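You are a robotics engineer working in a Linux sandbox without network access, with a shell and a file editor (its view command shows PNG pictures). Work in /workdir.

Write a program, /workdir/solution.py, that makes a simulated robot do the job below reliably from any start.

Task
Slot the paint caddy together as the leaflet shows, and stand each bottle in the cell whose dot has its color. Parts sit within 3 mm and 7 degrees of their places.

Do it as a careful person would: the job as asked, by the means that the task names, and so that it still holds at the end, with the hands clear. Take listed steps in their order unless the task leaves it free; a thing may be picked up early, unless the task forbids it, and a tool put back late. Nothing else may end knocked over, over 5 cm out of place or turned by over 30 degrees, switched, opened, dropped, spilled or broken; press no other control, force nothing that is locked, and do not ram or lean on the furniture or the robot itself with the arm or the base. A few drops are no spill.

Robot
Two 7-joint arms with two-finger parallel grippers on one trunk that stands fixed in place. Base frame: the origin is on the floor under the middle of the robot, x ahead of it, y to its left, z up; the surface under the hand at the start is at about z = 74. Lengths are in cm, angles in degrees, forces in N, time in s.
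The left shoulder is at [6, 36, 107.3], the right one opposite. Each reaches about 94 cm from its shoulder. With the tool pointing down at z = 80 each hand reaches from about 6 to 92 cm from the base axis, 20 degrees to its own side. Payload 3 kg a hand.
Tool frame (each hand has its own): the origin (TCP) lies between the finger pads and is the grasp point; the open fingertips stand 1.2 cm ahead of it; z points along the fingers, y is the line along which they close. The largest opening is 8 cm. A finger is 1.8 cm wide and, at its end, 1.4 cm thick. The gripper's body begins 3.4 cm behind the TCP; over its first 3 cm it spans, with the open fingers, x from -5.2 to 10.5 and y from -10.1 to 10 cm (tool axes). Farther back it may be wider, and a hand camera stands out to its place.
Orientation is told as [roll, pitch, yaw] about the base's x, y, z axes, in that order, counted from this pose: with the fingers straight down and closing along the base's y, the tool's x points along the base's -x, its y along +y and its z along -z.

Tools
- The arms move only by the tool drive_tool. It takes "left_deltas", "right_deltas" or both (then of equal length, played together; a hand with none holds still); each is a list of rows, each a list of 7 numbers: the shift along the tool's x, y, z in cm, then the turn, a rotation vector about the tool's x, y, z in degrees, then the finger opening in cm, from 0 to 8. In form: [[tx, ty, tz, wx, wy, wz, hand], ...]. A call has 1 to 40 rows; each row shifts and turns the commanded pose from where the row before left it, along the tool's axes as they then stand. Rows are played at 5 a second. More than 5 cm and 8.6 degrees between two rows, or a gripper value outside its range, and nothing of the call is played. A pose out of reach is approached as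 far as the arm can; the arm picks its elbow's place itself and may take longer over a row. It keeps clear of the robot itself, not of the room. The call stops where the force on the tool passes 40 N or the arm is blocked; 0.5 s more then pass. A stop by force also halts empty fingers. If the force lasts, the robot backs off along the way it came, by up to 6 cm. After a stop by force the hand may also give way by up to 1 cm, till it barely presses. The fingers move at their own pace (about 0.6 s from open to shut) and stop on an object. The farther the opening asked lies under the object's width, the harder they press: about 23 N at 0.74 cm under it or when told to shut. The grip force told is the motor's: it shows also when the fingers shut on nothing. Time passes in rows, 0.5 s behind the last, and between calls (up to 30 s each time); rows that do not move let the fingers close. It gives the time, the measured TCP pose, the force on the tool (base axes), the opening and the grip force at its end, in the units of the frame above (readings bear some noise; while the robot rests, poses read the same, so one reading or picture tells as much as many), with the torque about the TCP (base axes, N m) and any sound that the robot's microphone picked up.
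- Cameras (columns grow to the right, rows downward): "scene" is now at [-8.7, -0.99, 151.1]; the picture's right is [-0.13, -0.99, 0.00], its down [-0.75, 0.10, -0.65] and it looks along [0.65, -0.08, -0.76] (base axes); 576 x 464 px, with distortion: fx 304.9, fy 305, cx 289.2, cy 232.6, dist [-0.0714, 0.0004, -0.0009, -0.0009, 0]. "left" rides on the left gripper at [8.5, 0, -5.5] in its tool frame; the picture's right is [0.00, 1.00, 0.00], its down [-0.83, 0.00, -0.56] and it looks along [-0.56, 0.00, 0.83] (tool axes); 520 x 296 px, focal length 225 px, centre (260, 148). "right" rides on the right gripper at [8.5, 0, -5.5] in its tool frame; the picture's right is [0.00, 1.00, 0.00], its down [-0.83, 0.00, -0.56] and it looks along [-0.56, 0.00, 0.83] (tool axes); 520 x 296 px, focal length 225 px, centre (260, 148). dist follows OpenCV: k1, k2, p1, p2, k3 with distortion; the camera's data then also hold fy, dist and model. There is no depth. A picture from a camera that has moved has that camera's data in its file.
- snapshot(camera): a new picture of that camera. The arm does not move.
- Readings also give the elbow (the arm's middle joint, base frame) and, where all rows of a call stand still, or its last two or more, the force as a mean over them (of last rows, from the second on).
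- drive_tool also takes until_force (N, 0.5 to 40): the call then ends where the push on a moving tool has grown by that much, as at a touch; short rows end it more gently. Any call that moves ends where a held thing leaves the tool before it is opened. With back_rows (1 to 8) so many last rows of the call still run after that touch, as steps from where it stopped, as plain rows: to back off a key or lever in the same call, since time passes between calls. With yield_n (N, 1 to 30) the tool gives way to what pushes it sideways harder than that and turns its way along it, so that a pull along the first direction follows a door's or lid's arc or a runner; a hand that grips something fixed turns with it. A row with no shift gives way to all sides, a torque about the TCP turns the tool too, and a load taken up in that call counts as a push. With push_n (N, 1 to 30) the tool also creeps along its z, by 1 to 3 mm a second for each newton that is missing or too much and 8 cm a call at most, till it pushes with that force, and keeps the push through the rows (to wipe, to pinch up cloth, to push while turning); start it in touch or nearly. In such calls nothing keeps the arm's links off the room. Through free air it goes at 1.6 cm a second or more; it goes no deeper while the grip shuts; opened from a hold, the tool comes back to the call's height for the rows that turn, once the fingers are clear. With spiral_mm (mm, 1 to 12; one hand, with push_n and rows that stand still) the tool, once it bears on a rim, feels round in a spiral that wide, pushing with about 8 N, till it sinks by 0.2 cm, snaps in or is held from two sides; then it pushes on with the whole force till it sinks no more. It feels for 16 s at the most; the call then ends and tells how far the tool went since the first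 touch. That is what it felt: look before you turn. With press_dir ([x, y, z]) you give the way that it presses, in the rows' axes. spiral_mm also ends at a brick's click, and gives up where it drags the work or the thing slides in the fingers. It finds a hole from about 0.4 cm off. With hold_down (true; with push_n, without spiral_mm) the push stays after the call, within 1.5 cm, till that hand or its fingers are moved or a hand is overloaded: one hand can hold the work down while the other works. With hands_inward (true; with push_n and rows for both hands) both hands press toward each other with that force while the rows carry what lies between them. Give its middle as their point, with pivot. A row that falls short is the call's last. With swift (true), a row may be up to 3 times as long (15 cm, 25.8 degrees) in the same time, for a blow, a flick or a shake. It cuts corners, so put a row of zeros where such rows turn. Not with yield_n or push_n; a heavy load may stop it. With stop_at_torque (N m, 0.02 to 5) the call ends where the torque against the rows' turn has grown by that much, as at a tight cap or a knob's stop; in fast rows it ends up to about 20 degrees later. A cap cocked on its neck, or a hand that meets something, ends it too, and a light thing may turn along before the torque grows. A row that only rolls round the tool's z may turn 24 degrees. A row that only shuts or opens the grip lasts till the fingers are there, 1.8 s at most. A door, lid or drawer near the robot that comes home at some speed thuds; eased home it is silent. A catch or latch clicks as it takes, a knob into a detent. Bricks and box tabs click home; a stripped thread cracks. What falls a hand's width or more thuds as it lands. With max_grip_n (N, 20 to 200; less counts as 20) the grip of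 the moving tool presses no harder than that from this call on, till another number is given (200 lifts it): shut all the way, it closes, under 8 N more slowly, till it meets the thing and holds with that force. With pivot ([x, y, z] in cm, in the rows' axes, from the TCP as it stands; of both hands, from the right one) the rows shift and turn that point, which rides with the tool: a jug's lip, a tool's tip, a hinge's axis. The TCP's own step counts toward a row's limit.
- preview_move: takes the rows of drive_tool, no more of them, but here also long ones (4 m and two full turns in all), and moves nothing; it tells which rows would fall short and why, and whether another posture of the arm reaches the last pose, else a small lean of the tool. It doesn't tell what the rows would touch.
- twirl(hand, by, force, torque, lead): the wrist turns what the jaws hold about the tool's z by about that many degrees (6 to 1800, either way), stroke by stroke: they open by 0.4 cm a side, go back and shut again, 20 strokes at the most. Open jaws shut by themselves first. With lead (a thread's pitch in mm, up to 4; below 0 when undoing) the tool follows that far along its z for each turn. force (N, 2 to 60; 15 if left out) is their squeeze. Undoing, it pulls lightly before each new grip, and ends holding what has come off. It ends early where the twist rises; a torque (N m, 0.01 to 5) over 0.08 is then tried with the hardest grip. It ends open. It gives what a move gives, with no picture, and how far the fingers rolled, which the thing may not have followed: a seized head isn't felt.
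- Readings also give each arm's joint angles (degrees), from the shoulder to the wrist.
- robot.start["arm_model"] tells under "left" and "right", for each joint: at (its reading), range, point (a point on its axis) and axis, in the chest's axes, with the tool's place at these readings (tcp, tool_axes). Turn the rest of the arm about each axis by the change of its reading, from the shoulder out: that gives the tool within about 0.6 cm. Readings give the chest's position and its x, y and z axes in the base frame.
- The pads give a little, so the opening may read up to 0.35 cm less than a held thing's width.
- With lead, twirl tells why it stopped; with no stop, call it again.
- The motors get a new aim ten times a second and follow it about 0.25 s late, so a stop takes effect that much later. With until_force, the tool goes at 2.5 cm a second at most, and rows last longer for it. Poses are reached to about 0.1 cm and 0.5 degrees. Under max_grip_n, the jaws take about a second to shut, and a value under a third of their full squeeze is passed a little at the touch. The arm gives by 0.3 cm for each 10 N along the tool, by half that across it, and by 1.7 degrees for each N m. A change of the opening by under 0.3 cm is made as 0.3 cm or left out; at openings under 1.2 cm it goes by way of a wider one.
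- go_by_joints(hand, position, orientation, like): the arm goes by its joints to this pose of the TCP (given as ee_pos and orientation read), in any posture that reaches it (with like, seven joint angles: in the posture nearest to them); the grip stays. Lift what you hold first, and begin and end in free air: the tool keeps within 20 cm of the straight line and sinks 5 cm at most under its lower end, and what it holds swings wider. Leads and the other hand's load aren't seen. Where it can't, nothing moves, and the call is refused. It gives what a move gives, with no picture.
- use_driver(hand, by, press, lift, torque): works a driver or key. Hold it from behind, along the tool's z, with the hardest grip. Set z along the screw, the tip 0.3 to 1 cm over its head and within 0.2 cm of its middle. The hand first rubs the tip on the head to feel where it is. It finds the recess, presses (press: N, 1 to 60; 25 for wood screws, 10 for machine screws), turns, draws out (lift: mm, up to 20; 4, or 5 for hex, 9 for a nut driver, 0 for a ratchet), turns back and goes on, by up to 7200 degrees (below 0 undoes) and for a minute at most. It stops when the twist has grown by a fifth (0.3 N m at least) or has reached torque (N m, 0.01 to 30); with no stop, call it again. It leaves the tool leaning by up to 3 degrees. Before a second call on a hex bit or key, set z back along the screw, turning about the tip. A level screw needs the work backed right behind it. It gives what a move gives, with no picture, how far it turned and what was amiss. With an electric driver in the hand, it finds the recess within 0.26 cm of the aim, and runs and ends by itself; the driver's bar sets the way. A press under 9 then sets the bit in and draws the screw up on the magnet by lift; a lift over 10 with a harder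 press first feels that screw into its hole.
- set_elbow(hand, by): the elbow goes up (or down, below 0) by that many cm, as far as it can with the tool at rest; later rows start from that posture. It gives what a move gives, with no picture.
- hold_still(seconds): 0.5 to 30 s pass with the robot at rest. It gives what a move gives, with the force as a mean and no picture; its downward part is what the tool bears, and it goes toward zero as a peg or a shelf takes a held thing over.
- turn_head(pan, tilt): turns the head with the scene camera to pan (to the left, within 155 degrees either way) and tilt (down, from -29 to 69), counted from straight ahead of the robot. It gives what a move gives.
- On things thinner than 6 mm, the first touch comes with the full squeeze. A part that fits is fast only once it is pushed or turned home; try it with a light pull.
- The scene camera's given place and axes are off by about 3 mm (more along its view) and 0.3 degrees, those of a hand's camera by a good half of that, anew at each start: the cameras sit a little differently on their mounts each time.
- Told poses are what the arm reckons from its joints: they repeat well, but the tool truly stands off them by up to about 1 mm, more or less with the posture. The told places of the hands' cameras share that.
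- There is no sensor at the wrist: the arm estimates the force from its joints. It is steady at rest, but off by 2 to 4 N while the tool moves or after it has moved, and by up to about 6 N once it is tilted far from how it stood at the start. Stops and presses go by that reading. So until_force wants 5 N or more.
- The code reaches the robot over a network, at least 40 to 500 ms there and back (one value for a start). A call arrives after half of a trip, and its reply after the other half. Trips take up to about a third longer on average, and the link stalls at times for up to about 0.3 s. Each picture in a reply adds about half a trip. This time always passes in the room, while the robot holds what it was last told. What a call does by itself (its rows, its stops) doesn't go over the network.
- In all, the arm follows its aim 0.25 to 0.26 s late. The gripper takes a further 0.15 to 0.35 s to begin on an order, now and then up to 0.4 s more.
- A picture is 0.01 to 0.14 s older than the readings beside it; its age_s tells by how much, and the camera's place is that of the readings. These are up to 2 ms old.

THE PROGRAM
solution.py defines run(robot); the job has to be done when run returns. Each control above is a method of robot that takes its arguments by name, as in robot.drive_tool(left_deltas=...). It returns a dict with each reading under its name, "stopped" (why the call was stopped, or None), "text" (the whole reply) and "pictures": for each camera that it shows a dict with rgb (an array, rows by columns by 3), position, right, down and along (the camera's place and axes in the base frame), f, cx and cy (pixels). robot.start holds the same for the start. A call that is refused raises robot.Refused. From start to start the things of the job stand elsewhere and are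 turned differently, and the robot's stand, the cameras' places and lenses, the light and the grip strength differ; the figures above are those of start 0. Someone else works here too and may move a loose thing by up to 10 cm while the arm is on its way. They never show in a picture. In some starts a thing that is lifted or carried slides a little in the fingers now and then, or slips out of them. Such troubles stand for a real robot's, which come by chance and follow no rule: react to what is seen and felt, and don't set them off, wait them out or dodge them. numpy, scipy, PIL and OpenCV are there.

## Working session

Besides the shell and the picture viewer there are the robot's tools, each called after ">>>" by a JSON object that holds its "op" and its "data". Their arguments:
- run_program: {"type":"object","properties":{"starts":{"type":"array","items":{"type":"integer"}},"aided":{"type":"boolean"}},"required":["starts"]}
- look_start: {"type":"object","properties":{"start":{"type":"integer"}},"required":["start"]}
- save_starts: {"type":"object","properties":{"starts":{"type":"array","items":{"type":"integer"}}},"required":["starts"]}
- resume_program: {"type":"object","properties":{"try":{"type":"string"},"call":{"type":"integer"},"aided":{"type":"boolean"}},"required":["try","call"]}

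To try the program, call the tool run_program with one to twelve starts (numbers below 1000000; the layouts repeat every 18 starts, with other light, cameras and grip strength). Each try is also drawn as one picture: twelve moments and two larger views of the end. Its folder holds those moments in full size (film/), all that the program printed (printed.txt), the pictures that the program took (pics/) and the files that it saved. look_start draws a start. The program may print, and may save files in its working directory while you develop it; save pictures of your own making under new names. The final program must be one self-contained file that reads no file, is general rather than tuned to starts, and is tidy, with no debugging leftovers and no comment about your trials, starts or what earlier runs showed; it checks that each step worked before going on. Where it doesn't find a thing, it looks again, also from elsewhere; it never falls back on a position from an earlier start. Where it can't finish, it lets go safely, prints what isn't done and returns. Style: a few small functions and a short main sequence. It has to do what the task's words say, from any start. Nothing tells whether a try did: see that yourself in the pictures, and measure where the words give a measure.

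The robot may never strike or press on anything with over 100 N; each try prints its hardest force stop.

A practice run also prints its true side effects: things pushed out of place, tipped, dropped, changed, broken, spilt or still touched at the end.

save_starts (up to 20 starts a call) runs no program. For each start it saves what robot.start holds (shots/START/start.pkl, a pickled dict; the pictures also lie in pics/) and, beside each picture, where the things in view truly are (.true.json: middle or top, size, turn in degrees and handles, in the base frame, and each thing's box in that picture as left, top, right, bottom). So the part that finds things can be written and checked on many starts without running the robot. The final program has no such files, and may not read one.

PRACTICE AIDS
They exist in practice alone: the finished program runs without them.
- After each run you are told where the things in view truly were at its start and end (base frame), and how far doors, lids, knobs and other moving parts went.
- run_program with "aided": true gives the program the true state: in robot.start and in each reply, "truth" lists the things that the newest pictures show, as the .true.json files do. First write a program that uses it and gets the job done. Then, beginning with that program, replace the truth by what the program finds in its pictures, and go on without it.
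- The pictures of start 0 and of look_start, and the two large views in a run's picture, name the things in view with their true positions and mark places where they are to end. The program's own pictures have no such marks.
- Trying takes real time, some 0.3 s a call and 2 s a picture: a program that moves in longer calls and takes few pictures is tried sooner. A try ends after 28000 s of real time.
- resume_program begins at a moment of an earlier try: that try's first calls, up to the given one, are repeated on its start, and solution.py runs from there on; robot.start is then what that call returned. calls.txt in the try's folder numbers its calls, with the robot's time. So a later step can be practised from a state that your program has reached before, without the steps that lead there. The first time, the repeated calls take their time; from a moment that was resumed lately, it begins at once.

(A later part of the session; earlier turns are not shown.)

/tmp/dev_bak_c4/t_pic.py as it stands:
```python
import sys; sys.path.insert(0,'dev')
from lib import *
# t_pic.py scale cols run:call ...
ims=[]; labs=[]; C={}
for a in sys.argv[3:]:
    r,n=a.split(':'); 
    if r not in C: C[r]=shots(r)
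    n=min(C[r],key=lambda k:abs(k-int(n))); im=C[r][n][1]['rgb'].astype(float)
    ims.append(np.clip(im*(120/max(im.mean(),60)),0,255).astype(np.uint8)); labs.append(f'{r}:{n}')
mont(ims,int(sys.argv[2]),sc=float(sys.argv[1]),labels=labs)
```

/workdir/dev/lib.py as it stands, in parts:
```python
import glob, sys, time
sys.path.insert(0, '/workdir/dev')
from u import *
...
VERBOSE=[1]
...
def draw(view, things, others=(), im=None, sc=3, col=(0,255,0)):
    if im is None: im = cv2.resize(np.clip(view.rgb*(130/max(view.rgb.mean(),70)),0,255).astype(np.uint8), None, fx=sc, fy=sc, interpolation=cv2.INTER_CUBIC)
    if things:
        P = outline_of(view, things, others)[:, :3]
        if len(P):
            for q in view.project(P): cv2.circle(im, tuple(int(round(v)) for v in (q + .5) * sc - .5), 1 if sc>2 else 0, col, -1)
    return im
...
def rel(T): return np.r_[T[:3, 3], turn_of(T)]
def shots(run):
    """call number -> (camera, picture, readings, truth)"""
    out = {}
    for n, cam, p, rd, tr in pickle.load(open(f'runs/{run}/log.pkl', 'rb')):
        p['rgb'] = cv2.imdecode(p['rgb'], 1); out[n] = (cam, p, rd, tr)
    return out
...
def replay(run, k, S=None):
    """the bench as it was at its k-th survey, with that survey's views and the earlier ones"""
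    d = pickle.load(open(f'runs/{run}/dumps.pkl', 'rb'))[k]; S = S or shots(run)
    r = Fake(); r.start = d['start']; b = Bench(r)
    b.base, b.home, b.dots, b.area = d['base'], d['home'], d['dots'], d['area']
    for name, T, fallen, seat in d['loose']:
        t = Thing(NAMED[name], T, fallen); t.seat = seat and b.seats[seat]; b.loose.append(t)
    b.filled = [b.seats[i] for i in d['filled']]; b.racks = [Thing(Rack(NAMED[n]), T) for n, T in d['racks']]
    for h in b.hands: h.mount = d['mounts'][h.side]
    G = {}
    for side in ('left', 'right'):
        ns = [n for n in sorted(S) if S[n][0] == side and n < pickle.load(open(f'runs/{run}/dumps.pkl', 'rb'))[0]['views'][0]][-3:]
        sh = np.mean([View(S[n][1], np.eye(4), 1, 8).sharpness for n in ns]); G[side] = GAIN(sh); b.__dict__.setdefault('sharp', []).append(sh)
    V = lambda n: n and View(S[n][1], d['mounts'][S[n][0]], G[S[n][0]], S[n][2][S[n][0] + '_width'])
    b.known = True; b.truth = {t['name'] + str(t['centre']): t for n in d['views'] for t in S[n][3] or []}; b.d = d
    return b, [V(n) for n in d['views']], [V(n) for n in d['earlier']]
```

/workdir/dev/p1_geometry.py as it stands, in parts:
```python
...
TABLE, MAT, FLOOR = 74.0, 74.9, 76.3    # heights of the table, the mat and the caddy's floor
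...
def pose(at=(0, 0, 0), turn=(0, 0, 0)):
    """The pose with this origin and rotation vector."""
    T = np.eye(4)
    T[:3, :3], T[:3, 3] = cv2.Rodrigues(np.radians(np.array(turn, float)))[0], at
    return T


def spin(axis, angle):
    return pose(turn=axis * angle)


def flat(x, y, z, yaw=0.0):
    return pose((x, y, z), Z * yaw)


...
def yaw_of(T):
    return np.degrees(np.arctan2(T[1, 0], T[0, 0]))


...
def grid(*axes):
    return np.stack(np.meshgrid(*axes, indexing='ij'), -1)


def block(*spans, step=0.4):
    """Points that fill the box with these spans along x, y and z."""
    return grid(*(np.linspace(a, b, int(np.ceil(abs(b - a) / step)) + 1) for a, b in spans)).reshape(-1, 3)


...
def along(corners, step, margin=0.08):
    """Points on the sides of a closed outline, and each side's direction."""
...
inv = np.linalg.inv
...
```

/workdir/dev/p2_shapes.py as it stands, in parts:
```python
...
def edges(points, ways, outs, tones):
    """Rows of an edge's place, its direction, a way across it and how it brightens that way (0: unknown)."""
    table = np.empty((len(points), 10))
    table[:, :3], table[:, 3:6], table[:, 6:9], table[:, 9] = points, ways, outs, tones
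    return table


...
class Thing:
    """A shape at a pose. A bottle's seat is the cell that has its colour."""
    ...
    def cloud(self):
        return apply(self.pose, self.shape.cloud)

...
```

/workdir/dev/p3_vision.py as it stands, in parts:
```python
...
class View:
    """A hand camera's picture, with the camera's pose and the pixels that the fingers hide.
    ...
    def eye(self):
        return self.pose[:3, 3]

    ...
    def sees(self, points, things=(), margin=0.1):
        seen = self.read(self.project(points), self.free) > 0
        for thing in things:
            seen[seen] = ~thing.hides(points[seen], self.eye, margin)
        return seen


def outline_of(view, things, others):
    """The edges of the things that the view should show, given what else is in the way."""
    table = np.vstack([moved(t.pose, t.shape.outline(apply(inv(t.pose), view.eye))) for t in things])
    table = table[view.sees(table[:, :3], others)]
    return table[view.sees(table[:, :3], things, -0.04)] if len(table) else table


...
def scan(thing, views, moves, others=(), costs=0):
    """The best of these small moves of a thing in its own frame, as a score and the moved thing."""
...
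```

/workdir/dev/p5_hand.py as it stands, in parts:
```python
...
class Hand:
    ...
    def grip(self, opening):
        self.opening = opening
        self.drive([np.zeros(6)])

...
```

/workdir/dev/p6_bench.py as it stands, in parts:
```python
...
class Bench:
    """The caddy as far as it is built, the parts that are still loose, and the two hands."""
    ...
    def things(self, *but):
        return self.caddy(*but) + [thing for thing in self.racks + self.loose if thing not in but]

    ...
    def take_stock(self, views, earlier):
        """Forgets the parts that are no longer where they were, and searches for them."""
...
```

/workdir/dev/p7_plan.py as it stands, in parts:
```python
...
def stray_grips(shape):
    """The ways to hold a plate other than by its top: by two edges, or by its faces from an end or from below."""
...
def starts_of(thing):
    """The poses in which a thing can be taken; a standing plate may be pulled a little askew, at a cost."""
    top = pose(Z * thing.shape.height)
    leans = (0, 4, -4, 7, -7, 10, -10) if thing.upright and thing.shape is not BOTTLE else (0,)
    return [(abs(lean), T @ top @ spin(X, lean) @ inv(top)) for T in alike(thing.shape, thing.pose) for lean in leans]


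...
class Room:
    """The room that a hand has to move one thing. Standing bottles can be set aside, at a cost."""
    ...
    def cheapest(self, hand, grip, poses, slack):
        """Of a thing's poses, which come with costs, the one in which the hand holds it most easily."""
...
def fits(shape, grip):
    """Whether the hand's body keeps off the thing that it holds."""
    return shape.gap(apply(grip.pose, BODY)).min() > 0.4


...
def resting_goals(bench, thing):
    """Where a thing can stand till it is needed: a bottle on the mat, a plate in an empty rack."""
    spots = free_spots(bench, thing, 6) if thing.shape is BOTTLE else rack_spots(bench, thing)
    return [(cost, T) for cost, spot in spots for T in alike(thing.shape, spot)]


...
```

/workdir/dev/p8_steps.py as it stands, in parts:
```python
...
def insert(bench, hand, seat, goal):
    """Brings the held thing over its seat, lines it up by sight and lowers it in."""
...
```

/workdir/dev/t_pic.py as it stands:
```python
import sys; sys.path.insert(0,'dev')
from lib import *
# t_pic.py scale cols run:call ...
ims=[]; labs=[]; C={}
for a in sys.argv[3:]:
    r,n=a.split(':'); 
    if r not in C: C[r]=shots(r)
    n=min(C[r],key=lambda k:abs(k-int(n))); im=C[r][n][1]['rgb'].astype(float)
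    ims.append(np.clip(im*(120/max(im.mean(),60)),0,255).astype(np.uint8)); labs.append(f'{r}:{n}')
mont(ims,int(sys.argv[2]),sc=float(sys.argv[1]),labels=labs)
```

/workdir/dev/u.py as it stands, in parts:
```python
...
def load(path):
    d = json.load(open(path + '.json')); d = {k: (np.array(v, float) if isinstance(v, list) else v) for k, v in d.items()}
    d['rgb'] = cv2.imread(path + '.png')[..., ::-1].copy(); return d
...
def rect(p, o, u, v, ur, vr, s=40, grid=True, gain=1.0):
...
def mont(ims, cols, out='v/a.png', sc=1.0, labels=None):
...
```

View /workdir/runs/022_start106/film.png

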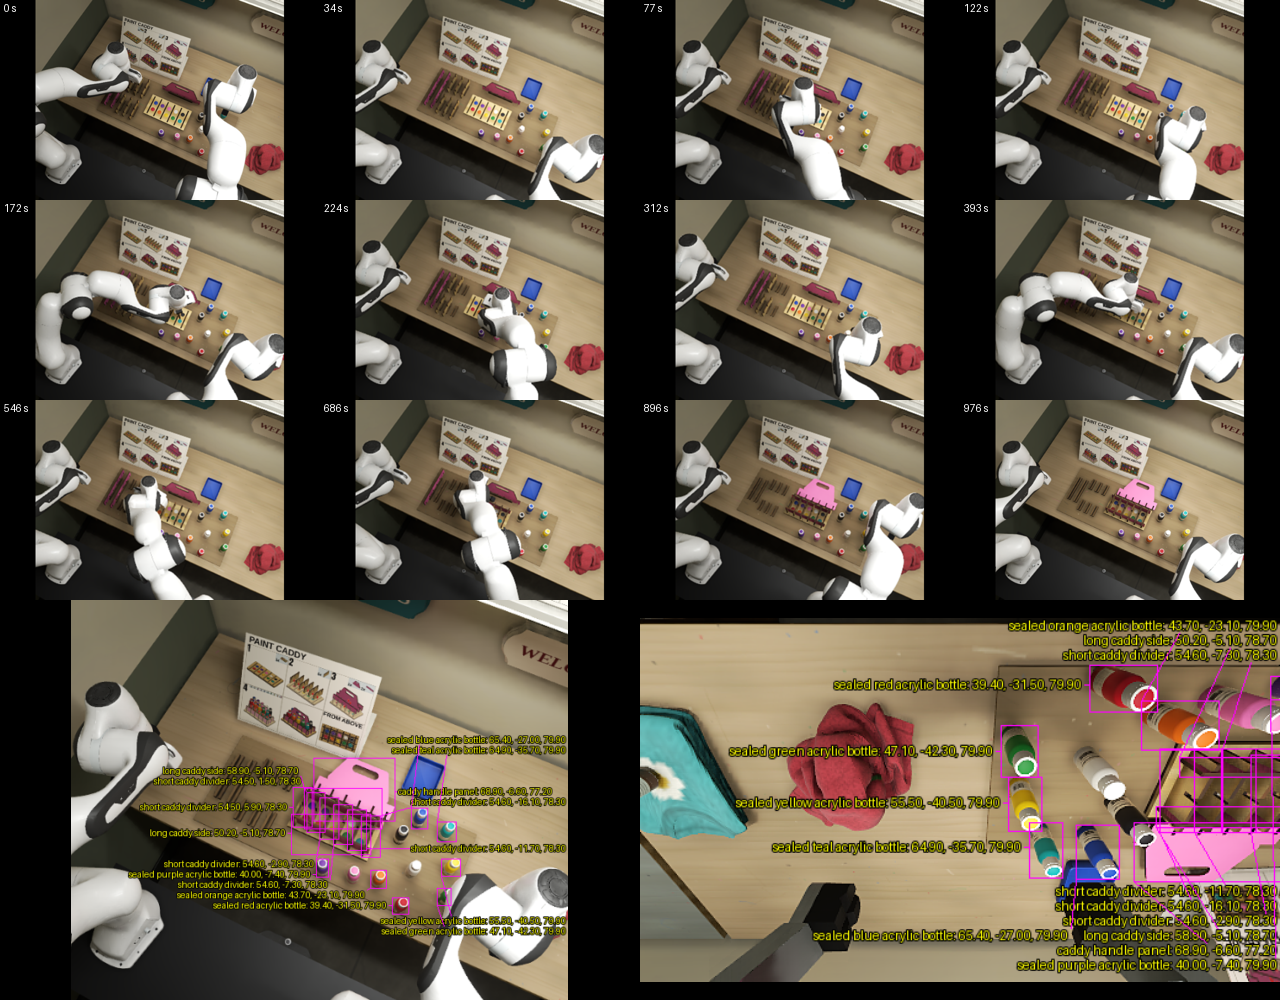

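```bash
cd /workdir && cat > dev/t_w.py <<'EOF'
import sys; sys.path.insert(0,'/workdir/dev')
from lib import *
VERBOSE[0]=0
run,n=sys.argv[1].split(':'); D=pickle.load(open(f'runs/{run}/dumps.pkl','rb')); k=max(i for i,d in enumerate(D) if d['n']<int(n))
b,V,E=replay(run,k); b.take_stock(V,E)
for leaf in (1,0):
    if not leaf: Bench.obstacles=lambda self,*but: self.things(*but)
    for th in b.loose:
        if th.fallen:
            print(th.shape.name, th.middle-b.home, th.cloud.min(0)-b.home, th.cloud.max(0)-b.home)
            room=Room(b,th); starts=starts_of(th)
            F=[(grip.cost+cost,hand.side,rel(grip.pose).round(),grip.width) for grip in stray_grips(th.shape) if fits(th.shape,grip) for hand in b.hands for cost,start in [room.cheapest(hand,grip,starts,grip.slack)] if cost<np.inf]
            print('firsts',len(F)); [print(f) for f in sorted(F,key=cost_of)[:5]]
            print('goals',len(resting_goals(b,th)))
            for f in (plan_passing,plan_drag):
                try: r=f(b,th); print(f.__name__,'ok', r.goal[:3,3]-r.start[:3,3] if f is plan_drag else '')
                except NoWay as e: print(f.__name__,e)
print([ (r.shape.plate.name,(r.pose[:3,3]-b.home).round(1)) for r in b.racks], b.area[0]-b.home[:2], b.area[1]-b.home[:2])
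EOF
python3 dev/t_w.py 022_start106:470; python3 dev/t_pic.py 1.5 2 022_start106:420 022_start106:424 022_start106:427 022_start106:412 2>&1 | tail -3; python3 -c "
import sys; sys.path.insert(0,'dev')
from lib import *
S=shots('022_start106'); print([ (n,S[n][0]) for n in S if 400<n<435])"
```

```text
handle [14.71 -1.69  1.1 ] [  7.32 -14.15   0.79] [22.06 10.69  1.4 ]
firsts 0
goals 12
plan_passing no hand can pick the fallen handle up
plan_drag the handle cannot be drawn into the open
handle [14.71 -1.69  1.1 ] [  7.32 -14.15   0.79] [22.06 10.69  1.4 ]
firsts 30
(np.float64(1.5372681793084935), 'right', array([   0.,    0.,   14.,    0., -127.,  127.]), 1.6)
(np.float64(1.7772114940087573), 'right', array([  -2.,    0.,   14.,    0., -127.,  127.]), 1.6)
(np.float64(2.2567916603779565), 'right', array([   2.,    0.,   14.,    0., -127.,  127.]), 1.6)
(np.float64(2.9025828474019986), 'right', array([  -0.,    0.,   14.,  -24.,  114., -114.]), 1.6)
(np.float64(3.295159325098089), 'right', array([  -2.,    0.,   14.,  -24.,  114., -114.]), 1.6)
goals 18
plan_passing ok 
plan_drag the handle cannot be drawn into the open
[('handle', array([13.2, -3.1, -1.3])), ('divider', array([ 7.5, 18.4, -1.3])), ('divider', array([ 7.5, 27.4, -1.3])), ('divider', array([-7.5, 18.5, -1.3])), ('divider', array([ 7.5, 22.9, -1.3])), ('divider', array([-7.5, 27.5, -1.3])), ('divider', array([-7.5, 23. , -1.3])), ('side', array([ 0.7, 32. , -1.3])), ('side', array([ 0.7, 36.4, -1.3]))] [-16.39 -39.09] [13.56 36.79]
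[(409, 'left'), (412, 'left'), (415, 'left'), (418, 'left'), (422, 'right'), (425, 'right'), (428, 'right'), (430, 'right'), (432, 'right'), (434, 'right')]
```

```bash
cd /workdir && cat dev/u.py; cat dev/t_pic.py; sed -n 1,80p dev/p3_vision.py
```

```text
import pickle, json, cv2, numpy as np
def load(path):
    d = json.load(open(path + '.json')); d = {k: (np.array(v, float) if isinstance(v, list) else v) for k, v in d.items()}
    d['rgb'] = cv2.imread(path + '.png')[..., ::-1].copy(); return d
def proj(p, X):
    X = np.asarray(X, float) - p['position']
    z = X @ p['along']; x = X @ p['right'] / z; y = X @ p['down'] / z
    if 'dist' in p:
        k1, k2, p1, p2, k3 = p['dist']; r2 = x * x + y * y; g = 1 + k1 * r2 + k2 * r2 ** 2 + k3 * r2 ** 3
        x, y = x * g + 2 * p1 * x * y + p2 * (r2 + 2 * x * x), y * g + p1 * (r2 + 2 * y * y) + 2 * p2 * x * y
    return np.stack([p['cx'] + p['f'] * x, p['cy'] + p.get('fy', p['f']) * y], -1)
def rect(p, o, u, v, ur, vr, s=40, grid=True, gain=1.0):
    a, b = np.meshgrid(np.arange(ur[0], ur[1], 1 / s), np.arange(vr[0], vr[1], 1 / s))
    X = np.array(o, float) + a[..., None] * np.array(u, float) + b[..., None] * np.array(v, float)
    q = proj(p, X).astype(np.float32)
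    im = cv2.remap(p['rgb'][..., ::-1].copy(), q[..., 0], q[..., 1], cv2.INTER_CUBIC)
    im = np.clip(im * gain, 0, 255).astype(np.uint8)
    if grid:
        for i in range(int(np.ceil(ur[0])), int(ur[1]) + 1):
            for j in range(int(np.ceil(vr[0])), int(vr[1]) + 1):
                x, y = int((i - ur[0]) * s), int((j - vr[0]) * s)
                cv2.circle(im, (x, y), 1, (0, 255, 0), -1)
            cv2.putText(im, str(i), (int((i - ur[0]) * s) - 4, 12), 0, 0.4, (255, 255, 0), 1)
        for j in range(int(np.ceil(vr[0])), int(vr[1]) + 1): cv2.putText(im, str(j), (0, int((j - vr[0]) * s) + 4), 0, 0.4, (255, 255, 0), 1)
    return im
def stack(ims, out, horiz=False):
    if horiz:
        h = max(i.shape[0] for i in ims); cv2.imwrite(out, np.hstack([np.pad(i, ((0, h - i.shape[0]), (0, 4), (0, 0))) for i in ims]))
    else:
        w = max(i.shape[1] for i in ims); cv2.imwrite(out, np.vstack([np.pad(i, ((0, 4), (0, w - i.shape[1]), (0, 0))) for i in ims]))
def log(run): return pickle.load(open(f'runs/{run}/log.pkl', 'rb'))
def views(run): return {t: p for t, p, *_ in log(run)}
def mont(ims, cols, out='v/a.png', sc=1.0, labels=None):
    ims = [cv2.resize(np.ascontiguousarray(i), None, fx=sc, fy=sc, interpolation=cv2.INTER_CUBIC if sc > 1 else cv2.INTER_AREA) for i in ims]
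    h, w = max(i.shape[0] for i in ims), max(i.shape[1] for i in ims)
    M = np.zeros((-(-len(ims) // cols) * h, cols * w, 3), np.uint8)
    for k, i in enumerate(ims):
        if labels: cv2.putText(i, str(labels[k]), (2, 12), 0, 0.45, (0, 255, 0), 1)
        M[k // cols * h:k // cols * h + i.shape[0], k % cols * w:k % cols * w + i.shape[1]] = i
    cv2.imwrite(out, M[..., ::-1])
import sys; sys.path.insert(0,'dev')
from lib import *
# t_pic.py scale cols run:call ...
ims=[]; labs=[]; C={}
for a in sys.argv[3:]:
    r,n=a.split(':'); 
    if r not in C: C[r]=shots(r)
    n=min(C[r],key=lambda k:abs(k-int(n))); im=C[r][n][1]['rgb'].astype(float)
    ims.append(np.clip(im*(120/max(im.mean(),60)),0,255).astype(np.uint8)); labs.append(f'{r}:{n}')
mont(ims,int(sys.argv[2]),sc=float(sys.argv[1]),labels=labs)


# ---------------------------------------------------------------- pictures

CAMERA = pose((8.5, 0, -5.5), Y * -34.22) @ spin(Z, 90)
FINGER = [grid((-1.1, 1.1), (-0.1, 1.6), (-0.8, 1.4)).reshape(-1, 3),
          np.vstack([grid((-1.2, 1.2), (0.6, 1.7), [-0.5]), grid((-1.4, 1.4), (0.7, 3.0), [-3.6])]).reshape(-1, 3)]


class View:
    """A hand camera's picture, with the camera's pose and the pixels that the fingers hide.

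    mount corrects the camera's seat on the hand, and gain makes up for a lens that blurs."""

    def __init__(self, picture, mount, gain, opening):
        self.rgb, self.gain = cv2.GaussianBlur(picture['rgb'].astype(np.float32), (0, 0), 0.6), gain
        self.f, self.centre = picture['f'], np.array([picture['cx'], picture['cy']]) - 0.5
        told = np.eye(4)
        axes = np.column_stack([picture[k] for k in ('right', 'down', 'along')])
        told[:3, :3], told[:3, 3] = Rotation.from_matrix(axes).as_matrix(), picture['position']
        self.told, self.pose, self.tool = told, told @ mount, told @ inv(CAMERA)
        shade = np.log(cv2.GaussianBlur(self.rgb, (0, 0), 0.6) + 25)
        self.slopes = [cv2.Sobel(shade, -1, 1 - k, k, scale=gain / 8) for k in (0, 1)]
        self.free = np.zeros(self.rgb.shape[:2], np.uint8)
        self.free[3:-3, 3:-3] = 1
        for sign, part in itertools.product((1, -1), FINGER):
            corners = apply(self.tool, (part + Y * opening / 2) * (1, sign, 1))
            cv2.fillConvexPoly(self.free, cv2.convexHull(self.project(corners).round().astype(np.int32)), 0)

    @property
    def eye(self):
        return self.pose[:3, 3]

    @property
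    def sharpness(self):
        return np.percentile(norm(np.dstack(self.slopes)), 99.5) / self.gain

    def project(self, points):
        p = (points - self.eye) @ self.pose[:3, :3]
        return np.clip(self.centre + self.f * p[..., :2] / np.maximum(p[..., 2:], 0.01), -5000, 5000)

    def read(self, pixels, image):
        at = pixels.reshape(-1, pixels.shape[-2], 2).astype(np.float32)
        values = cv2.remap(image, at, None, cv2.INTER_LINEAR, borderMode=cv2.BORDER_REPLICATE)
        return values.reshape(pixels.shape[:-1] + image.shape[2:])

    def colours(self, points):
        return self.read(self.project(points), self.rgb)

    def rise(self, pixels, ways):
        """How fast each colour brightens at the pixels along the ways."""
        return sum(self.read(pixels, slope) * ways[..., k, None] for k, slope in enumerate(self.slopes))

    def sees(self, points, things=(), margin=0.1):
        seen = self.read(self.project(points), self.free) > 0
        for thing in things:
            seen[seen] = ~thing.hides(points[seen], self.eye, margin)
        return seen


def outline_of(view, things, others):
    """The edges of the things that the view should show, given what else is in the way."""
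    table = np.vstack([moved(t.pose, t.shape.outline(apply(inv(t.pose), view.eye))) for t in things])
    table = table[view.sees(table[:, :3], others)]
    return table[view.sees(table[:, :3], things, -0.04)] if len(table) else table


def normals(view, table):
    """The way across each edge in the picture."""
    at, ahead, out = (view.project(table[:, :3] + 0.02 * way) for way in (0, table[:, 3:6], table[:, 6:9]))
    normal = unit(ahead - at)[:, ::-1] * (1, -1)
    return normal * np.where(np.sum(normal * (out - at), 1) < 0, -1, 1)[:, None]


def find_edges(view, table, span):
    """Seeks each edge within span pixels. Gives the pixels found, the normals there and how clear each edge is."""
    at, normal, tones = view.project(table[:, :3]), normals(view, table), table[:, 9:]
    steps = np.arange(-span - 1.25, span + 1.3, 0.25)
    line = view.read(at[:, None] + steps[:, None] * normal[:, None], view.rgb)
    change = line[:, 8:] - line[:, :-8]
```

```bash
cd /workdir && ls runs/022_start106/pics | head -4; cat > dev/t_leaf.py <<'EOF'
import sys; sys.path.insert(0,'/workdir/dev')
from lib import *
ims=[];labs=[]
for run in sys.argv[1:]:
    d=pickle.load(open(f'runs/{run}/dumps.pkl','rb'))[0]; h=d['home']; S=shots(run)
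    # the hand picture that sees the leaflet's foot best
    best=max((n for n in S if n<70), key=lambda n: View(S[n][1],np.eye(4),1,8).sees(np.array([[h[0]+x,h[1]+y,74.] for x in (18,24,30) for y in (-4,4,20,36,44)])).sum())
    p=S[best][1]
    im=rect(p,(h[0],h[1],74),(0,-1,0),(-1,0,0),(-55,15),(-40,-10),s=9,grid=False,gain=1.2)[...,::-1].copy()
    for x in (15,20,25,30):
        cv2.line(im,(0,int((40-x)*9)),(630,int((40-x)*9)),(0,255,0),1); cv2.putText(im,str(x),(600,int((40-x)*9)),0,0.4,(255,255,0),1)
    for y in (0,10,20,30,40):
        cv2.line(im,(int((55-y)*9),0),(int((55-y)*9),270),(0,255,0),1); cv2.putText(im,str(y),(int((55-y)*9),265),0,0.4,(255,255,0),1)
    ims.append(im); labs.append(run)
mont(ims,2,labels=labs)
EOF
python3 dev/t_leaf.py 022_start106 022_start96 022_start108 022_start109 020_start86 020_start84 020_start93 020_start94
```

```text
000_left.json
000_left.png
000_right.json
000_right.png
```

View /workdir/v/a.png

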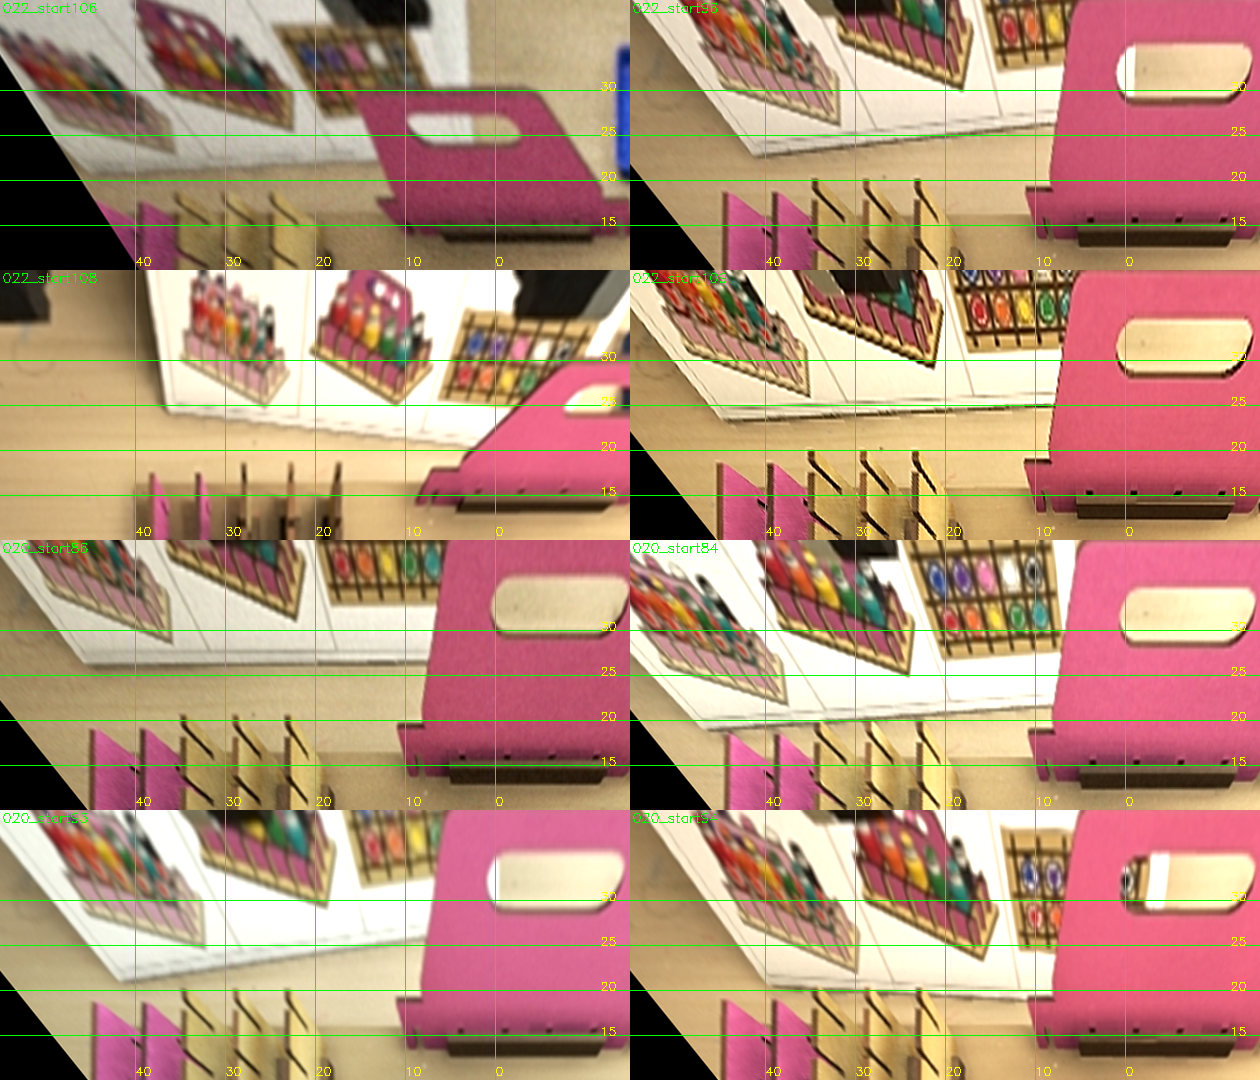

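```bash
cd /workdir && sed -n 80,150p dev/p3_vision.py; cat dev/p1_geometry.py | sed -n 1,110p
```

```text
    change = line[:, 8:] - line[:, :-8]
    rise = np.where(tones != 0, tones * change.sum(-1) / 3 ** 0.5, norm(change))
    steps = steps[4:-4]
    peaks = (rise[:, 1:-1] >= rise[:, :-2]) & (rise[:, 1:-1] > rise[:, 2:])
    best = np.argmax(peaks * np.maximum(rise[:, 1:-1], 0) / (1 + (steps[1:-1] / span) ** 2), 1)
    rows = np.arange(len(at))
    a, b, c = (rise[rows, best + k] for k in range(3))
    offset = steps[best + 1] + 0.125 * np.clip((a - c) / np.minimum(a - 2 * b + c, -1e-6), -1, 1)
    contrast = view.gain * np.maximum(b, 0) / (norm(line[rows, best + 5]) + 25)
    return at + offset[:, None] * normal, normal, peaks[rows, best] * np.clip(contrast / 0.15 - 0.2, 0, 1)


def fit(things, views, spread, others=(), spans=(4, 2.5, 1.5, 1.5), mount=False):
    """Moves the things as one until their outline lies on the edges in the views.

    spread says how far the first may be off along and about its own axes. With mount, the camera's seat
    on the hand is corrected too. Gives the first thing's new pose and the share of the outline found."""
    spread = np.r_[spread, 0.3, [0.2] * 3 * mount, [0.25] * 3 * mount] + 1e-6
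    start, seats = things[0].pose, [view.pose for view in views]
    state, share = np.zeros(len(spread)), 0.0

    def place(s):
        for view, seat in zip(views, seats):
            view.pose = seat @ pose(s[7:10], s[10:13]) if mount else seat
        return start @ pose(s[:3], s[3:6])

    def misses(s):
        T = place(s)
        return np.concatenate([np.sum((view.project(apply(T, points)) - pixels) * normal, 1) + s[6] * tone
                               for view, points, tone, pixels, normal, _ in found])

    for span in spans:
        T, found = place(state), []
        for view in views:
            table = outline_of(view, [Thing(t.shape, T @ inv(start) @ t.pose) for t in things], others)
            if len(table) > 8:
                found.append((view, apply(inv(T), table[:, :3]), table[:, 9], *find_edges(view, table, span)))
        if not found:
            return start, 0.0
        clear, miss = np.concatenate([f[-1] for f in found]), misses(state)
        slope = np.column_stack([(misses(state + 1e-3 * d) - miss) / 1e-3 for d in np.eye(len(state))])
        step = np.zeros(len(state))
        for scale in span * np.array([0.8, 0.5, 0.35, 0.3]):
            weight = 2 * clear / (1 + ((miss + slope @ step) / scale) ** 2) ** 2
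            step = -np.linalg.solve(slope.T * weight @ slope + np.diag(spread ** -2.0),
                                    slope.T * weight @ miss + state / spread ** 2)
        state += step
        share = np.sum(clear * (np.abs(miss + slope @ step) < 0.8)) / (len(clear) + 10)
    fit.rms = np.sqrt(np.sum(weight * (miss + slope @ step) ** 2) / (weight.sum() + 1e-9)); fit.state = state; fit.n = len(clear)  # DEV
    return place(state), share


def scan(thing, views, moves, others=(), costs=0):
    """The best of these small moves of a thing in its own frame, as a score and the moved thing."""
    poses, total, count = thing.pose @ moves, np.zeros(len(moves)), 30
    for view in views:
        table = outline_of(view, [thing], others)
        table = table[::len(table) // 160 + 1]
        if len(table):
            points = apply(inv(thing.pose), table[:, :3]) @ poses[:, :3, :3].transpose(0, 2, 1) + poses[:, None, :3, 3]
            normal, at = normals(view, table), view.project(points)
            across, aside = view.rise(at, normal), view.rise(at, normal[:, ::-1] * (1, -1))
            rise = np.where(table[:, 9] != 0, table[:, 9] * across.sum(-1) / 3 ** 0.5, norm(across))
            total += np.clip((rise - norm(aside)) / 0.12, -0.3, 1).sum(1)
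            count += len(table)
    scores = total / count - costs
    return scores.max(), Thing(thing.shape, poses[scores.argmax()])
"""Slots the paint caddy together and stands each bottle in the cell whose dot has its colour.

Lengths are in cm and angles in degrees. A pose is a 4 x 4 matrix in the robot's base frame.
"""
import itertools
from collections import Counter, namedtuple
from contextlib import suppress

import cv2
import numpy as np
from scipy.ndimage import maximum_filter1d
from scipy.optimize import linear_sum_assignment
from scipy.spatial import cKDTree
from scipy.spatial.transform import Rotation

TABLE, MAT, FLOOR = 74.0, 74.9, 76.3    # heights of the table, the mat and the caddy's floor
PITCH, THICK, GROOVE, NOTCH = 4.4, 0.6, 0.8, 2.4
SLOTS = PITCH * np.arange(2.5, -3, -1)
CELLS = [(x * PITCH, y * PITCH) for x in (0.5, -0.5) for y in (2, 1, 0, -1, -2)]
X, Y, Z = np.eye(3)


class Trouble(Exception):
    """A step did not work."""


class NoWay(Trouble):
    """No hand can do a step as things stand."""


# ---------------------------------------------------------------- geometry

def pose(at=(0, 0, 0), turn=(0, 0, 0)):
    """The pose with this origin and rotation vector."""
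    T = np.eye(4)
    T[:3, :3], T[:3, 3] = cv2.Rodrigues(np.radians(np.array(turn, float)))[0], at
    return T


def spin(axis, angle):
    return pose(turn=axis * angle)


def flat(x, y, z, yaw=0.0):
    return pose((x, y, z), Z * yaw)


def shifts(offsets):
    moves = np.tile(np.eye(4), (len(offsets), 1, 1))
    moves[:, :3, 3] = offsets
    return moves


def shifted(T, by):
    return pose(by) @ T


def apply(T, points):
    return np.asarray(points, float) @ T[:3, :3].T + T[:3, 3]


def turn_of(T):
    return Rotation.from_matrix(T[:3, :3]).as_rotvec(degrees=True)


def yaw_of(T):
    return np.degrees(np.arctan2(T[1, 0], T[0, 0]))


def norm(v):
    return np.linalg.norm(v, axis=-1)


def unit(v):
    return v / (norm(v)[..., None] + 1e-9)


def grid(*axes):
    return np.stack(np.meshgrid(*axes, indexing='ij'), -1)


def block(*spans, step=0.4):
    """Points that fill the box with these spans along x, y and z."""
    return grid(*(np.linspace(a, b, int(np.ceil(abs(b - a) / step)) + 1) for a, b in spans)).reshape(-1, 3)


def rectangle(x, y, half_x, half_y):
    return np.array([(x + i * half_x, y + j * half_y, 0) for i, j in ((-1, -1), (1, -1), (1, 1), (-1, 1))])


def ring(radius, count, height=0.0):
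    a = (np.arange(count) + 0.5) * 2 * np.pi / count
    return np.column_stack([radius * np.cos(a), radius * np.sin(a), np.full(count, height)])


def along(corners, step, margin=0.08):
    """Points on the sides of a closed outline, and each side's direction."""
    points, ways = [], []
    for a, b in zip(corners, np.roll(corners, -1, 0)):
        length = norm(b - a)
        count = max(1, int((length - 2 * margin) / step))
        share = (margin + (length - 2 * margin) * (np.arange(count) + 0.5) / count) / length
        points.append(a + share[:, None] * (b - a))
        ways.append(np.tile((b - a) / length, (count, 1)))
    return np.vstack(points), np.vstack(ways)


inv = np.linalg.inv
DOWN = spin(Y, 180)
```

```bash
cd /workdir && cat dev/p4_find.py
```

```text
# ---------------------------------------------------------------- finding things on the table

CELL = 0.2
PLAN = grid(np.arange(15, 110, CELL), np.arange(-80, 65, CELL), [0])[:, :, 0]


def line_map(views, z, known):
    """A map of the edges at height z that no known thing covers: complex numbers with twice the edge's direction."""
    total, count, points = 0, 0, np.vstack([thing.cloud for thing in known] + [np.empty((0, 3))])
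    for view in views:
        covered = np.zeros_like(view.free)
        columns, rows = np.clip(view.project(points[points[:, 2] > z]).round(), 0, np.subtract(covered.shape[::-1], 1)).astype(int).T
        covered[rows, columns] = 1
        at, free = view.project(PLAN + Z * z), np.uint8(view.free > cv2.dilate(covered, np.ones((5, 5))))
        shade = np.log(view.read(at, view.rgb) + 25)
        seen = view.read(at, free) * np.minimum(35 / norm(PLAN + Z * z - view.eye), 1) ** 2
        slope = cv2.Sobel(shade, -1, 0, 1) + 1j * cv2.Sobel(shade, -1, 1, 0)
        doubled = -np.sum(slope ** 2, -1)
        total, count = total + seen * doubled / (np.abs(doubled) + 0.3), count + seen
    return total / (count + 1)


def matches(lines, points, ways, weights, z, count, yaws):
    """The poses at height z at which a flat figure of edges matches a line map best, the best first."""
    size = int(norm(points[:, :2]).max() / CELL) + 4
    parts = [cv2.GaussianBlur(part, (0, 0), 0.7) - cv2.GaussianBlur(part, (0, 0), 3)
             for part in np.float32([lines.real, lines.imag])]
    best, turn = np.full(lines.shape, -9, np.float32), np.zeros(lines.shape)
    for yaw in yaws:
        kernel = np.zeros((2 * size + 1,) * 2, complex)
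        cells = (apply(spin(Z, yaw), points)[:, :2] / CELL).round().astype(int) + size
        np.add.at(kernel, tuple(cells.T), weights * ((ways[:, 0] + 1j * ways[:, 1]) * np.exp(1j * np.radians(yaw))) ** 2)
        match = sum(cv2.filter2D(part, -1, k.astype(np.float32)) for part, k in zip(parts, (kernel.real, kernel.imag)))
        turn[match > best], best = yaw, np.maximum(match, best)
    peaks = np.argwhere(best == cv2.dilate(best, np.ones((9, 9))))
    peaks = peaks[np.argsort(-best[tuple(peaks.T)])[:count]]
    return [flat(*PLAN[i, j, :2], z, turn[i, j]) for i, j in peaks]


LYING = pose((-5, 0, 1.7), Y * 90)


def guesses(shape, views, known, level, lying):
    """Rough poses at which a thing may stand or lie on a level, by the figure that it shows from above."""
    levels = (TABLE, MAT) if level == MAT else (level,)
    if shape is BASE:
        return matches(line_map(views, level, known), BASE.table[:, :3], BASE.table[:, 3:6], 1, FLOOR, 5, range(-90, 90, 3))
    if shape is BOTTLE and lying:
        sides = along(rectangle(-1, 0, 4, 1.85), 0.1), along(rectangle(4, 0, 1, 1.3), 0.1)
        found = matches(line_map(views, np.mean(levels) + 1.7, known), *map(np.vstack, zip(*sides)), 1, 0, 40, range(0, 360, 5))
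        return [shifted(T, Z * z) @ spin(Z, yaw) @ LYING for T in found for z in levels for yaw in (0, 180)]
    if shape is BOTTLE:
        rings = np.vstack([ring(1.25, 60), ring(0.95, 40)])
        return [T for z in levels for T in matches(line_map(views, z + 10, known), rings, unit(np.cross(Z, rings)), 1, z, 25, [0])]
    rim = grid(np.arange(-shape.top / 2 - 2, shape.top / 2 + 2.01, 0.1), (-THICK / 2, THICK / 2), [0]).reshape(-1, 3)
    weights = np.where(np.abs(rim[:, 0]) < shape.top / 2, 1, -1)
    return matches(line_map(views, level + shape.height, known), rim, np.tile(X, (len(rim), 1)), weights, level, 60, range(-90, 90, 2))


def tint(colour, white):
    """A colour's hue and lightness next to a white that lies in the same light."""
    ratio = np.minimum(colour / (white + 1), 1.2)
    return np.r_[(ratio - ratio.mean()) / (ratio.max() + 0.15), 0.7 * ratio.mean()]


def dot_tints(base, views):
    spots = [apply(base, ring(0.6, 8) + (x, y, 0)) for x, y in CELLS]
    colours = np.array([np.median(np.vstack([view.colours(p)[view.sees(p)] for view in views]), 0) for p in spots])
    return np.array([tint(colour, colours[colours.min(1).argmax()]) for colour in colours])


def paint(bottle, views, others):
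    """The tint of a bottle's body, or None if no view shows it with a white cap."""
    tints = []
    for view in views:
        eye = apply(inv(bottle.pose), view.eye)
        turns = [bottle.pose @ spin(Z, np.degrees(np.arctan2(eye[1], eye[0])) + a) for a in (-30, -10, 10, 30)]
        body, cap = (np.vstack([apply(T, block((r, r), (0, 0), span)) for T in turns])
                     for r, span in ((1.7, (5, 6.8)), (1.25, (8.4, 9.4))))
        body, cap = (view.colours(p)[view.sees(p, others)] for p in (body, cap))
        if norm(eye[:2]) > 6 and min(len(body), len(cap)) > 8:
            white = np.median(cap, 0)
            tints.append(np.r_[tint(np.median(body, 0), white), white.min() / white.max()])
    return np.median(tints, 0) if tints else None


def seek(thing, views, others, reach, step=0.3, rises=(0,)):
    """The thing moved, by up to reach along its length, to where the views show it best, with the score."""
    steps = grid(np.arange(-reach, reach + 0.01, step), step * np.arange(-3, 4), rises).reshape(-1, 3)
    return scan(thing, views, shifts(steps if thing.upright else steps @ LYING[:3, :3]), others)


def presence(thing, views, others):
    """How well the views show a thing just where it is thought to be."""
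    return scan(thing, views, shifts(block((-0.1, 0.1), (-0.1, 0.1), (-0.1, 0.1), step=0.1)), others)[0]


def refine(thing, views, others):
    """How surely the views show a thing near this pose, and the thing where they show it."""
    thing = seek(seek(thing, views, others, 0.9)[1], views, others, 0.5, 0.1)[1]
    spread = [0.4, 0.4, 0.1, 0, 0, 2] if thing.upright else [0.15, 0.4, 0.4, 4, 0, 0]
    T, share = fit([thing], views, spread, others, spans=(3, 2, 1.5))
    return min(presence(Thing(thing.shape, T), views, others), share), Thing(thing.shape, T)


def overlap(thing, others):
    """Whether a good part of a thing lies in any of the others. It may lie flat on the base."""
    gaps = (other.shape.gap(apply(inv(other.pose), thing.cloud[::7])) + 0.4 * (other.shape is BASE)
            for other in others if norm(other.middle - thing.middle) < 26)
    return any(np.mean(gap < 0.05) > 0.12 for gap in gaps)


def candidates(shape, count, views, known, level, lying):
    """Guesses, each with how sure it is, where so many things of this shape stand or lie on a level."""
    others, rises = ((), [0]) if level == MAT else (known, [0, 0.5, 1])
    reach = 3 if shape is not BOTTLE else 1.8 if lying else 0.9
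    rough = [seek(Thing(shape, T), views, others, reach, rises=rises) for T in guesses(shape, views, known, level, lying)]
    tried = []
    for _, thing in sorted(rough, key=lambda result: -result[0]):
        if len(tried) < count and all(norm(thing.middle - other.middle) > 0.7 for other in tried) and not overlap(thing, known):
            tried.append(thing)
    found = [settle(thing, views, known) for thing in tried if lying or level > MAT]
    if level > MAT:
        return found
    return [refine(thing, views, known) for thing in tried] + [(sure - 0.08, thing) for sure, thing in found]


# ---------------------------------------------------------------- finding things that have fallen

def frames(at, ways, ups):
    """Poses at these places whose z runs along the ways and whose y is as near to the ups as it can be."""
    at, z, ups = np.broadcast_arrays(at, unit(ways), ups)
    x = unit(np.cross(ups, z))
    poses = shifts(at)
    poses[:, :3, :3] = np.stack([x, np.cross(z, x), z], -1)
    return poses


class Sketch:
    """The straight edges in a view, but for those of known things and those in an earlier view from the same place."""

    def __init__(self, view, known, earlier=None):
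        explained = np.zeros_like(view.free)
        for pixel in view.project(outline_of(view, known, ())[:, :3]):
            cv2.circle(explained, pixel.round().astype(int), 2, 1, -1)
        shade = np.clip(90 * np.log(view.rgb.mean(-1) / 25 + 1), 0, 255).astype(np.uint8)
        ends = cv2.createLineSegmentDetector(quant=1.0).detect(shade)[0].reshape(-1, 2, 2)
        pixels, normal = np.linspace(ends[:, 0], ends[:, 1], 9, axis=1), unit(ends[:, 1:] - ends[:, :1])[..., ::-1] * (1, -1)
        fresh = view.read(pixels, np.uint8(view.free > explained)) > 0
        if earlier:
            now = view.rise(pixels, normal)
            changes = [norm(earlier.rise(pixels + step * normal, normal) - now) for step in (-1, -0.5, 0, 0.5, 1)]
            fresh &= np.min(changes, 0) > 0.4 * norm(now)
        ends = ends[fresh.mean(1) > 0.4]
        lengths, self.image = norm(ends[:, 1] - ends[:, 0]), np.zeros((*shade.shape, 2), np.float32)
        for a, b in ends[np.argsort(lengths)]:
            doubled = complex(*unit(b - a)) ** 2
            cv2.line(self.image, a.round().astype(int), b.round().astype(int), (doubled.real, doubled.imag), 2)
        self.view, self.image = view, cv2.GaussianBlur(self.image, (0, 0), 1) * view.free[..., None]
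        pixels = (ends[lengths > 12] - view.centre) / view.f
        self.rays = np.dstack([pixels, np.ones(pixels.shape[:2])]) @ view.pose[:3, :3].T
        self.planes = unit(np.cross(self.rays[:, 0], self.rays[:, 1]))

    def agreement(self, points, ways):
        """For each row of points on edges, the share that lies on the sketch and runs the same way."""
        at = self.view.project(points)
        (u, v), drawn = np.moveaxis(unit(self.view.project(points + 0.1 * ways) - at), -1, 0), self.view.read(at, self.image)
        return np.mean(np.maximum(drawn[..., 0] * (u * u - v * v) + drawn[..., 1] * 2 * u * v, 0) ** 2, -1)


def crossings(a, b):
    """The ends in space of each edge of sketch a, for each edge of sketch b that can be the same one."""
    i, j = np.nonzero(np.abs(a.planes @ b.planes.T - 0.2) < 0.79)
    ends = [p.view.eye + p.rays[m] * ((q.planes[n] @ (q.view.eye - p.view.eye))[:, None]
                                      / np.einsum('ikc,ic->ik', p.rays[m], q.planes[n]))[..., None]
            for p, m, q, n in ((a, i, b, j), (b, j, a, i))]
    lengths, heights = norm(ends[0][:, 1] - ends[0][:, 0]), ends[0][..., 2]
    return ends[0][(np.abs(lengths - 14) < 12) & (norm(ends[0] - ends[1]).sum(1) < lengths)
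                   & (heights.min(1) > TABLE - 0.2) & (heights.max(1) < FLOOR + HANDLE.height + 1)]


def lines_in(sketches, where, count=200):
    """The edges in space that the sketches show best, among those whose middles pass the test where."""
    ends = np.vstack([crossings(a, b) for a, b in itertools.permutations(sketches, 2)])
    ends = ends[where(ends.mean(1))][:30000]
    points, ways = np.linspace(ends[:, 0], ends[:, 1], 10, axis=1), ends[:, 1:] - ends[:, :1]
    support = (sum(sketch.agreement(points, unit(ways)) for sketch in sketches) - 1) * norm(ways[:, 0]) ** 0.5
    ends, lines = ends[np.argsort(-support)], []
    while len(ends) and len(lines) < count:
        lines.append(ends[0])
        ends = ends[norm(ends - ends[0]).max(1) > 0.8]
    return lines


def poses_on(line, shape):
    """The poses in which one of a shape's long edges lies on a line and shares an end with it."""
    rolls = np.array([spin(Z, roll) for roll in range(0, 360, 12 if shape is BOTTLE else 4)])
    rims = shape.rims[norm(shape.rims[:, 1] - shape.rims[:, 0]) > norm(line[1] - line[0]) - 1]
    rims = np.vstack([rims, rims[:, ::-1]])
    lines = np.array([line, line[::-1]])
    starts, corners = frames(lines[:, 0], lines[:, 1] - lines[:, 0], Z + 0.01 * X), frames(rims[:, 0], rims[:, 1] - rims[:, 0], Y)
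    poses = (starts[:, None, None] @ rolls[:, None] @ inv(corners)).reshape(-1, 4, 4)
    lowest = np.min(poses[:, 2, :3] @ shape.figure[0].T, 1) + poses[:, 2, 3]
    return poses[(lowest > TABLE - 0.3) & (poses[:, 2, 1] > -0.4)]


def settle(thing, views, others):
    """How surely the views show a thing near this pose, however it is turned, and the thing where they show it."""
    T, share = fit([thing], views, [0.4, 0.4, 0.4, 4, 4, 4 * (thing.shape is not BOTTLE)], others, spans=(4, 3, 2, 1.5, 1.5))
    if thing.shape is BOTTLE:
        T = frames(T[None, :3, 3], T[:3, 2], np.cross(Z + 0.01 * X, T[:3, 2]))[0]
    return min(presence(Thing(thing.shape, T), views, others), share), Thing(thing.shape, T, fallen=True)


def strays(shape, sketches, lines, known, count=16):
    """Guesses, each with how sure it is, where a thing of this shape lies or leans."""
    rough = []
    for poses in filter(len, (poses_on(line, shape) for line in lines)):
        scores = 0
        for sketch in sketches:
            turned = frames(poses[:, :3, 3], poses[:, :3, 2], sketch.view.eye - poses[:, :3, 3]) if shape is BOTTLE else poses
            points, ways = (column @ turned[:, :3, :3].transpose(0, 2, 1) for column in shape.figure)
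            scores += sketch.agreement(points + turned[:, None, :3, 3], ways)
        rough += [(scores[k], Thing(shape, poses[k])) for k in np.argsort(-scores)[:2]]
    tried = []
    for _, thing in sorted(rough, key=lambda result: -result[0]):
        if len(tried) < count and all(np.abs(thing.pose - other.pose)[:3, 2:].max() > 0.6 for other in tried) and not overlap(thing, known):
            tried.append(thing)
    strays.rough = sorted([r[0] for r in rough])[::-1][:10]  # DEV
    return [settle(thing, [sketch.view for sketch in sketches], known) for thing in tried]
```

```bash
cd /workdir && cat > dev/t_leaf2.py <<'EOF'
import sys; sys.path.insert(0,'/workdir/dev')
from lib import *
VERBOSE[0]=0
class Leaf(Base):
    name, height = 'leaflet', 30
    bounds = np.array([(0, -21, 0), (0.4, 21, 30)])
    cloud = block((0, 0), (-22, 22), (0, 30))
    def __init__(self):
        points, ways = along(np.array([(0, -21, 0), (0, 21, 0), (0, 21, 29.7), (0, -21, 29.7)]), 0.6)
        self.table = edges(points, ways, np.cross(X, ways), 0)
L=Leaf()
ims=[];labs=[]
for run in sys.argv[1:]:
    b,V,E=replay(run,0); b.take_stock(V,E); t=time.time()
    T=flat(b.home[0]+23,b.home[1]+21,TABLE)@spin(Y,20); th=Thing(L,T)
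    for spans in (((-5,5,41),(0,0,1),(-9,9,25),(0,0,1)),((0,0,1),(-6,6,49),(0,0,1),(-8,8,17)),((-1,1,9),(-1,1,9),(-2,2,7),(-2,2,5))):
        G=grid(*(np.linspace(*s) for s in spans)).reshape(-1,4)
        F=flat(*th.pose[:3,3],yaw_of(th.pose))
        s,th=scan(th,V,inv(th.pose)@np.array([F@flat(x,y,0,a)@inv(F)@th.pose@spin(Y,l) for x,y,a,l in G]),b.things())
        print('  ',s.round(2),(th.pose[:3,3]-b.home).round(1),yaw_of(th.pose).round(1),np.degrees(np.arccos(th.pose[2,2])).round(1),end='')
    print(run,'%.1fs'%(time.time()-t))
    v=max(V,key=lambda v:len(outline_of(v,[th],b.things()))); ims.append(draw(v,[th],b.things(),sc=1.0001)); labs.append(run)
mont(ims,3,sc=0.8,labels=labs)
EOF
sed -i 's/1 if sc>2 else 0/1/' dev/lib.py; python3 dev/t_leaf2.py 022_start106 022_start96 022_start108 022_start109 020_start86 020_start84 020_start93 020_start94 020_start87
```

```text
   0.56 [22.  21.  -2.2] 3.0 20.0   0.77 [21.9 23.7 -2.2] 3.0 28.0   0.84 [21.8 24.  -2.2] 3.0 30.0022_start106 0.5s
   0.63 [25.  21.  -2.3] 6.0 20.0   0.87 [25.1 20.3 -2.3] 6.0 27.0   0.89 [25.1 20.3 -2.3] 6.0 27.0022_start96 0.5s
   0.52 [22.7 21.  -2.4] -6.0 20.0   0.68 [22.2 15.5 -2.4] -6.0 25.0   0.79 [21.9 15.6 -2.4] -6.7 27.0022_start108 0.5s
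   0.6 [24.5 21.  -1.7] 3.0 20.0   0.83 [24.4 23.  -1.7] 3.0 27.0   0.85 [24.4 23.  -1.7] 3.0 28.0022_start109 0.4s
   0.6 [26.5 21.  -2.5] 1.5 20.0   0.73 [26.4 24.  -2.5] 1.5 27.0   0.84 [26.4 24.2 -2.5] 0.2 28.0020_start86 0.4s
   0.56 [21.2 21.  -2.5] 4.5 20.0   0.72 [20.9 26.  -2.5] 4.5 28.0   0.85 [20.9 26.  -2.5] 4.5 28.0020_start84 0.5s
   0.76 [24.5 21.  -2.2] 8.3 20.0   0.87 [24.5 21.  -2.2] 8.2 28.0   0.88 [24.5 21.  -2.2] 8.9 28.0020_start93 0.5s
   0.48 [19.8 21.  -2.2] -3.0 20.0   0.75 [19.6 18.3 -2.2] -3.0 26.0   0.79 [19.6 18.3 -2.2] -3.0 27.0020_start94 0.5s
   0.45 [19.  21.  -2.2] 0.8 20.0   0.64 [18.9 27.  -2.2] 0.8 27.0   0.78 [18.7 27.  -2.2] 1.4 29.0020_start87 0.5s
```

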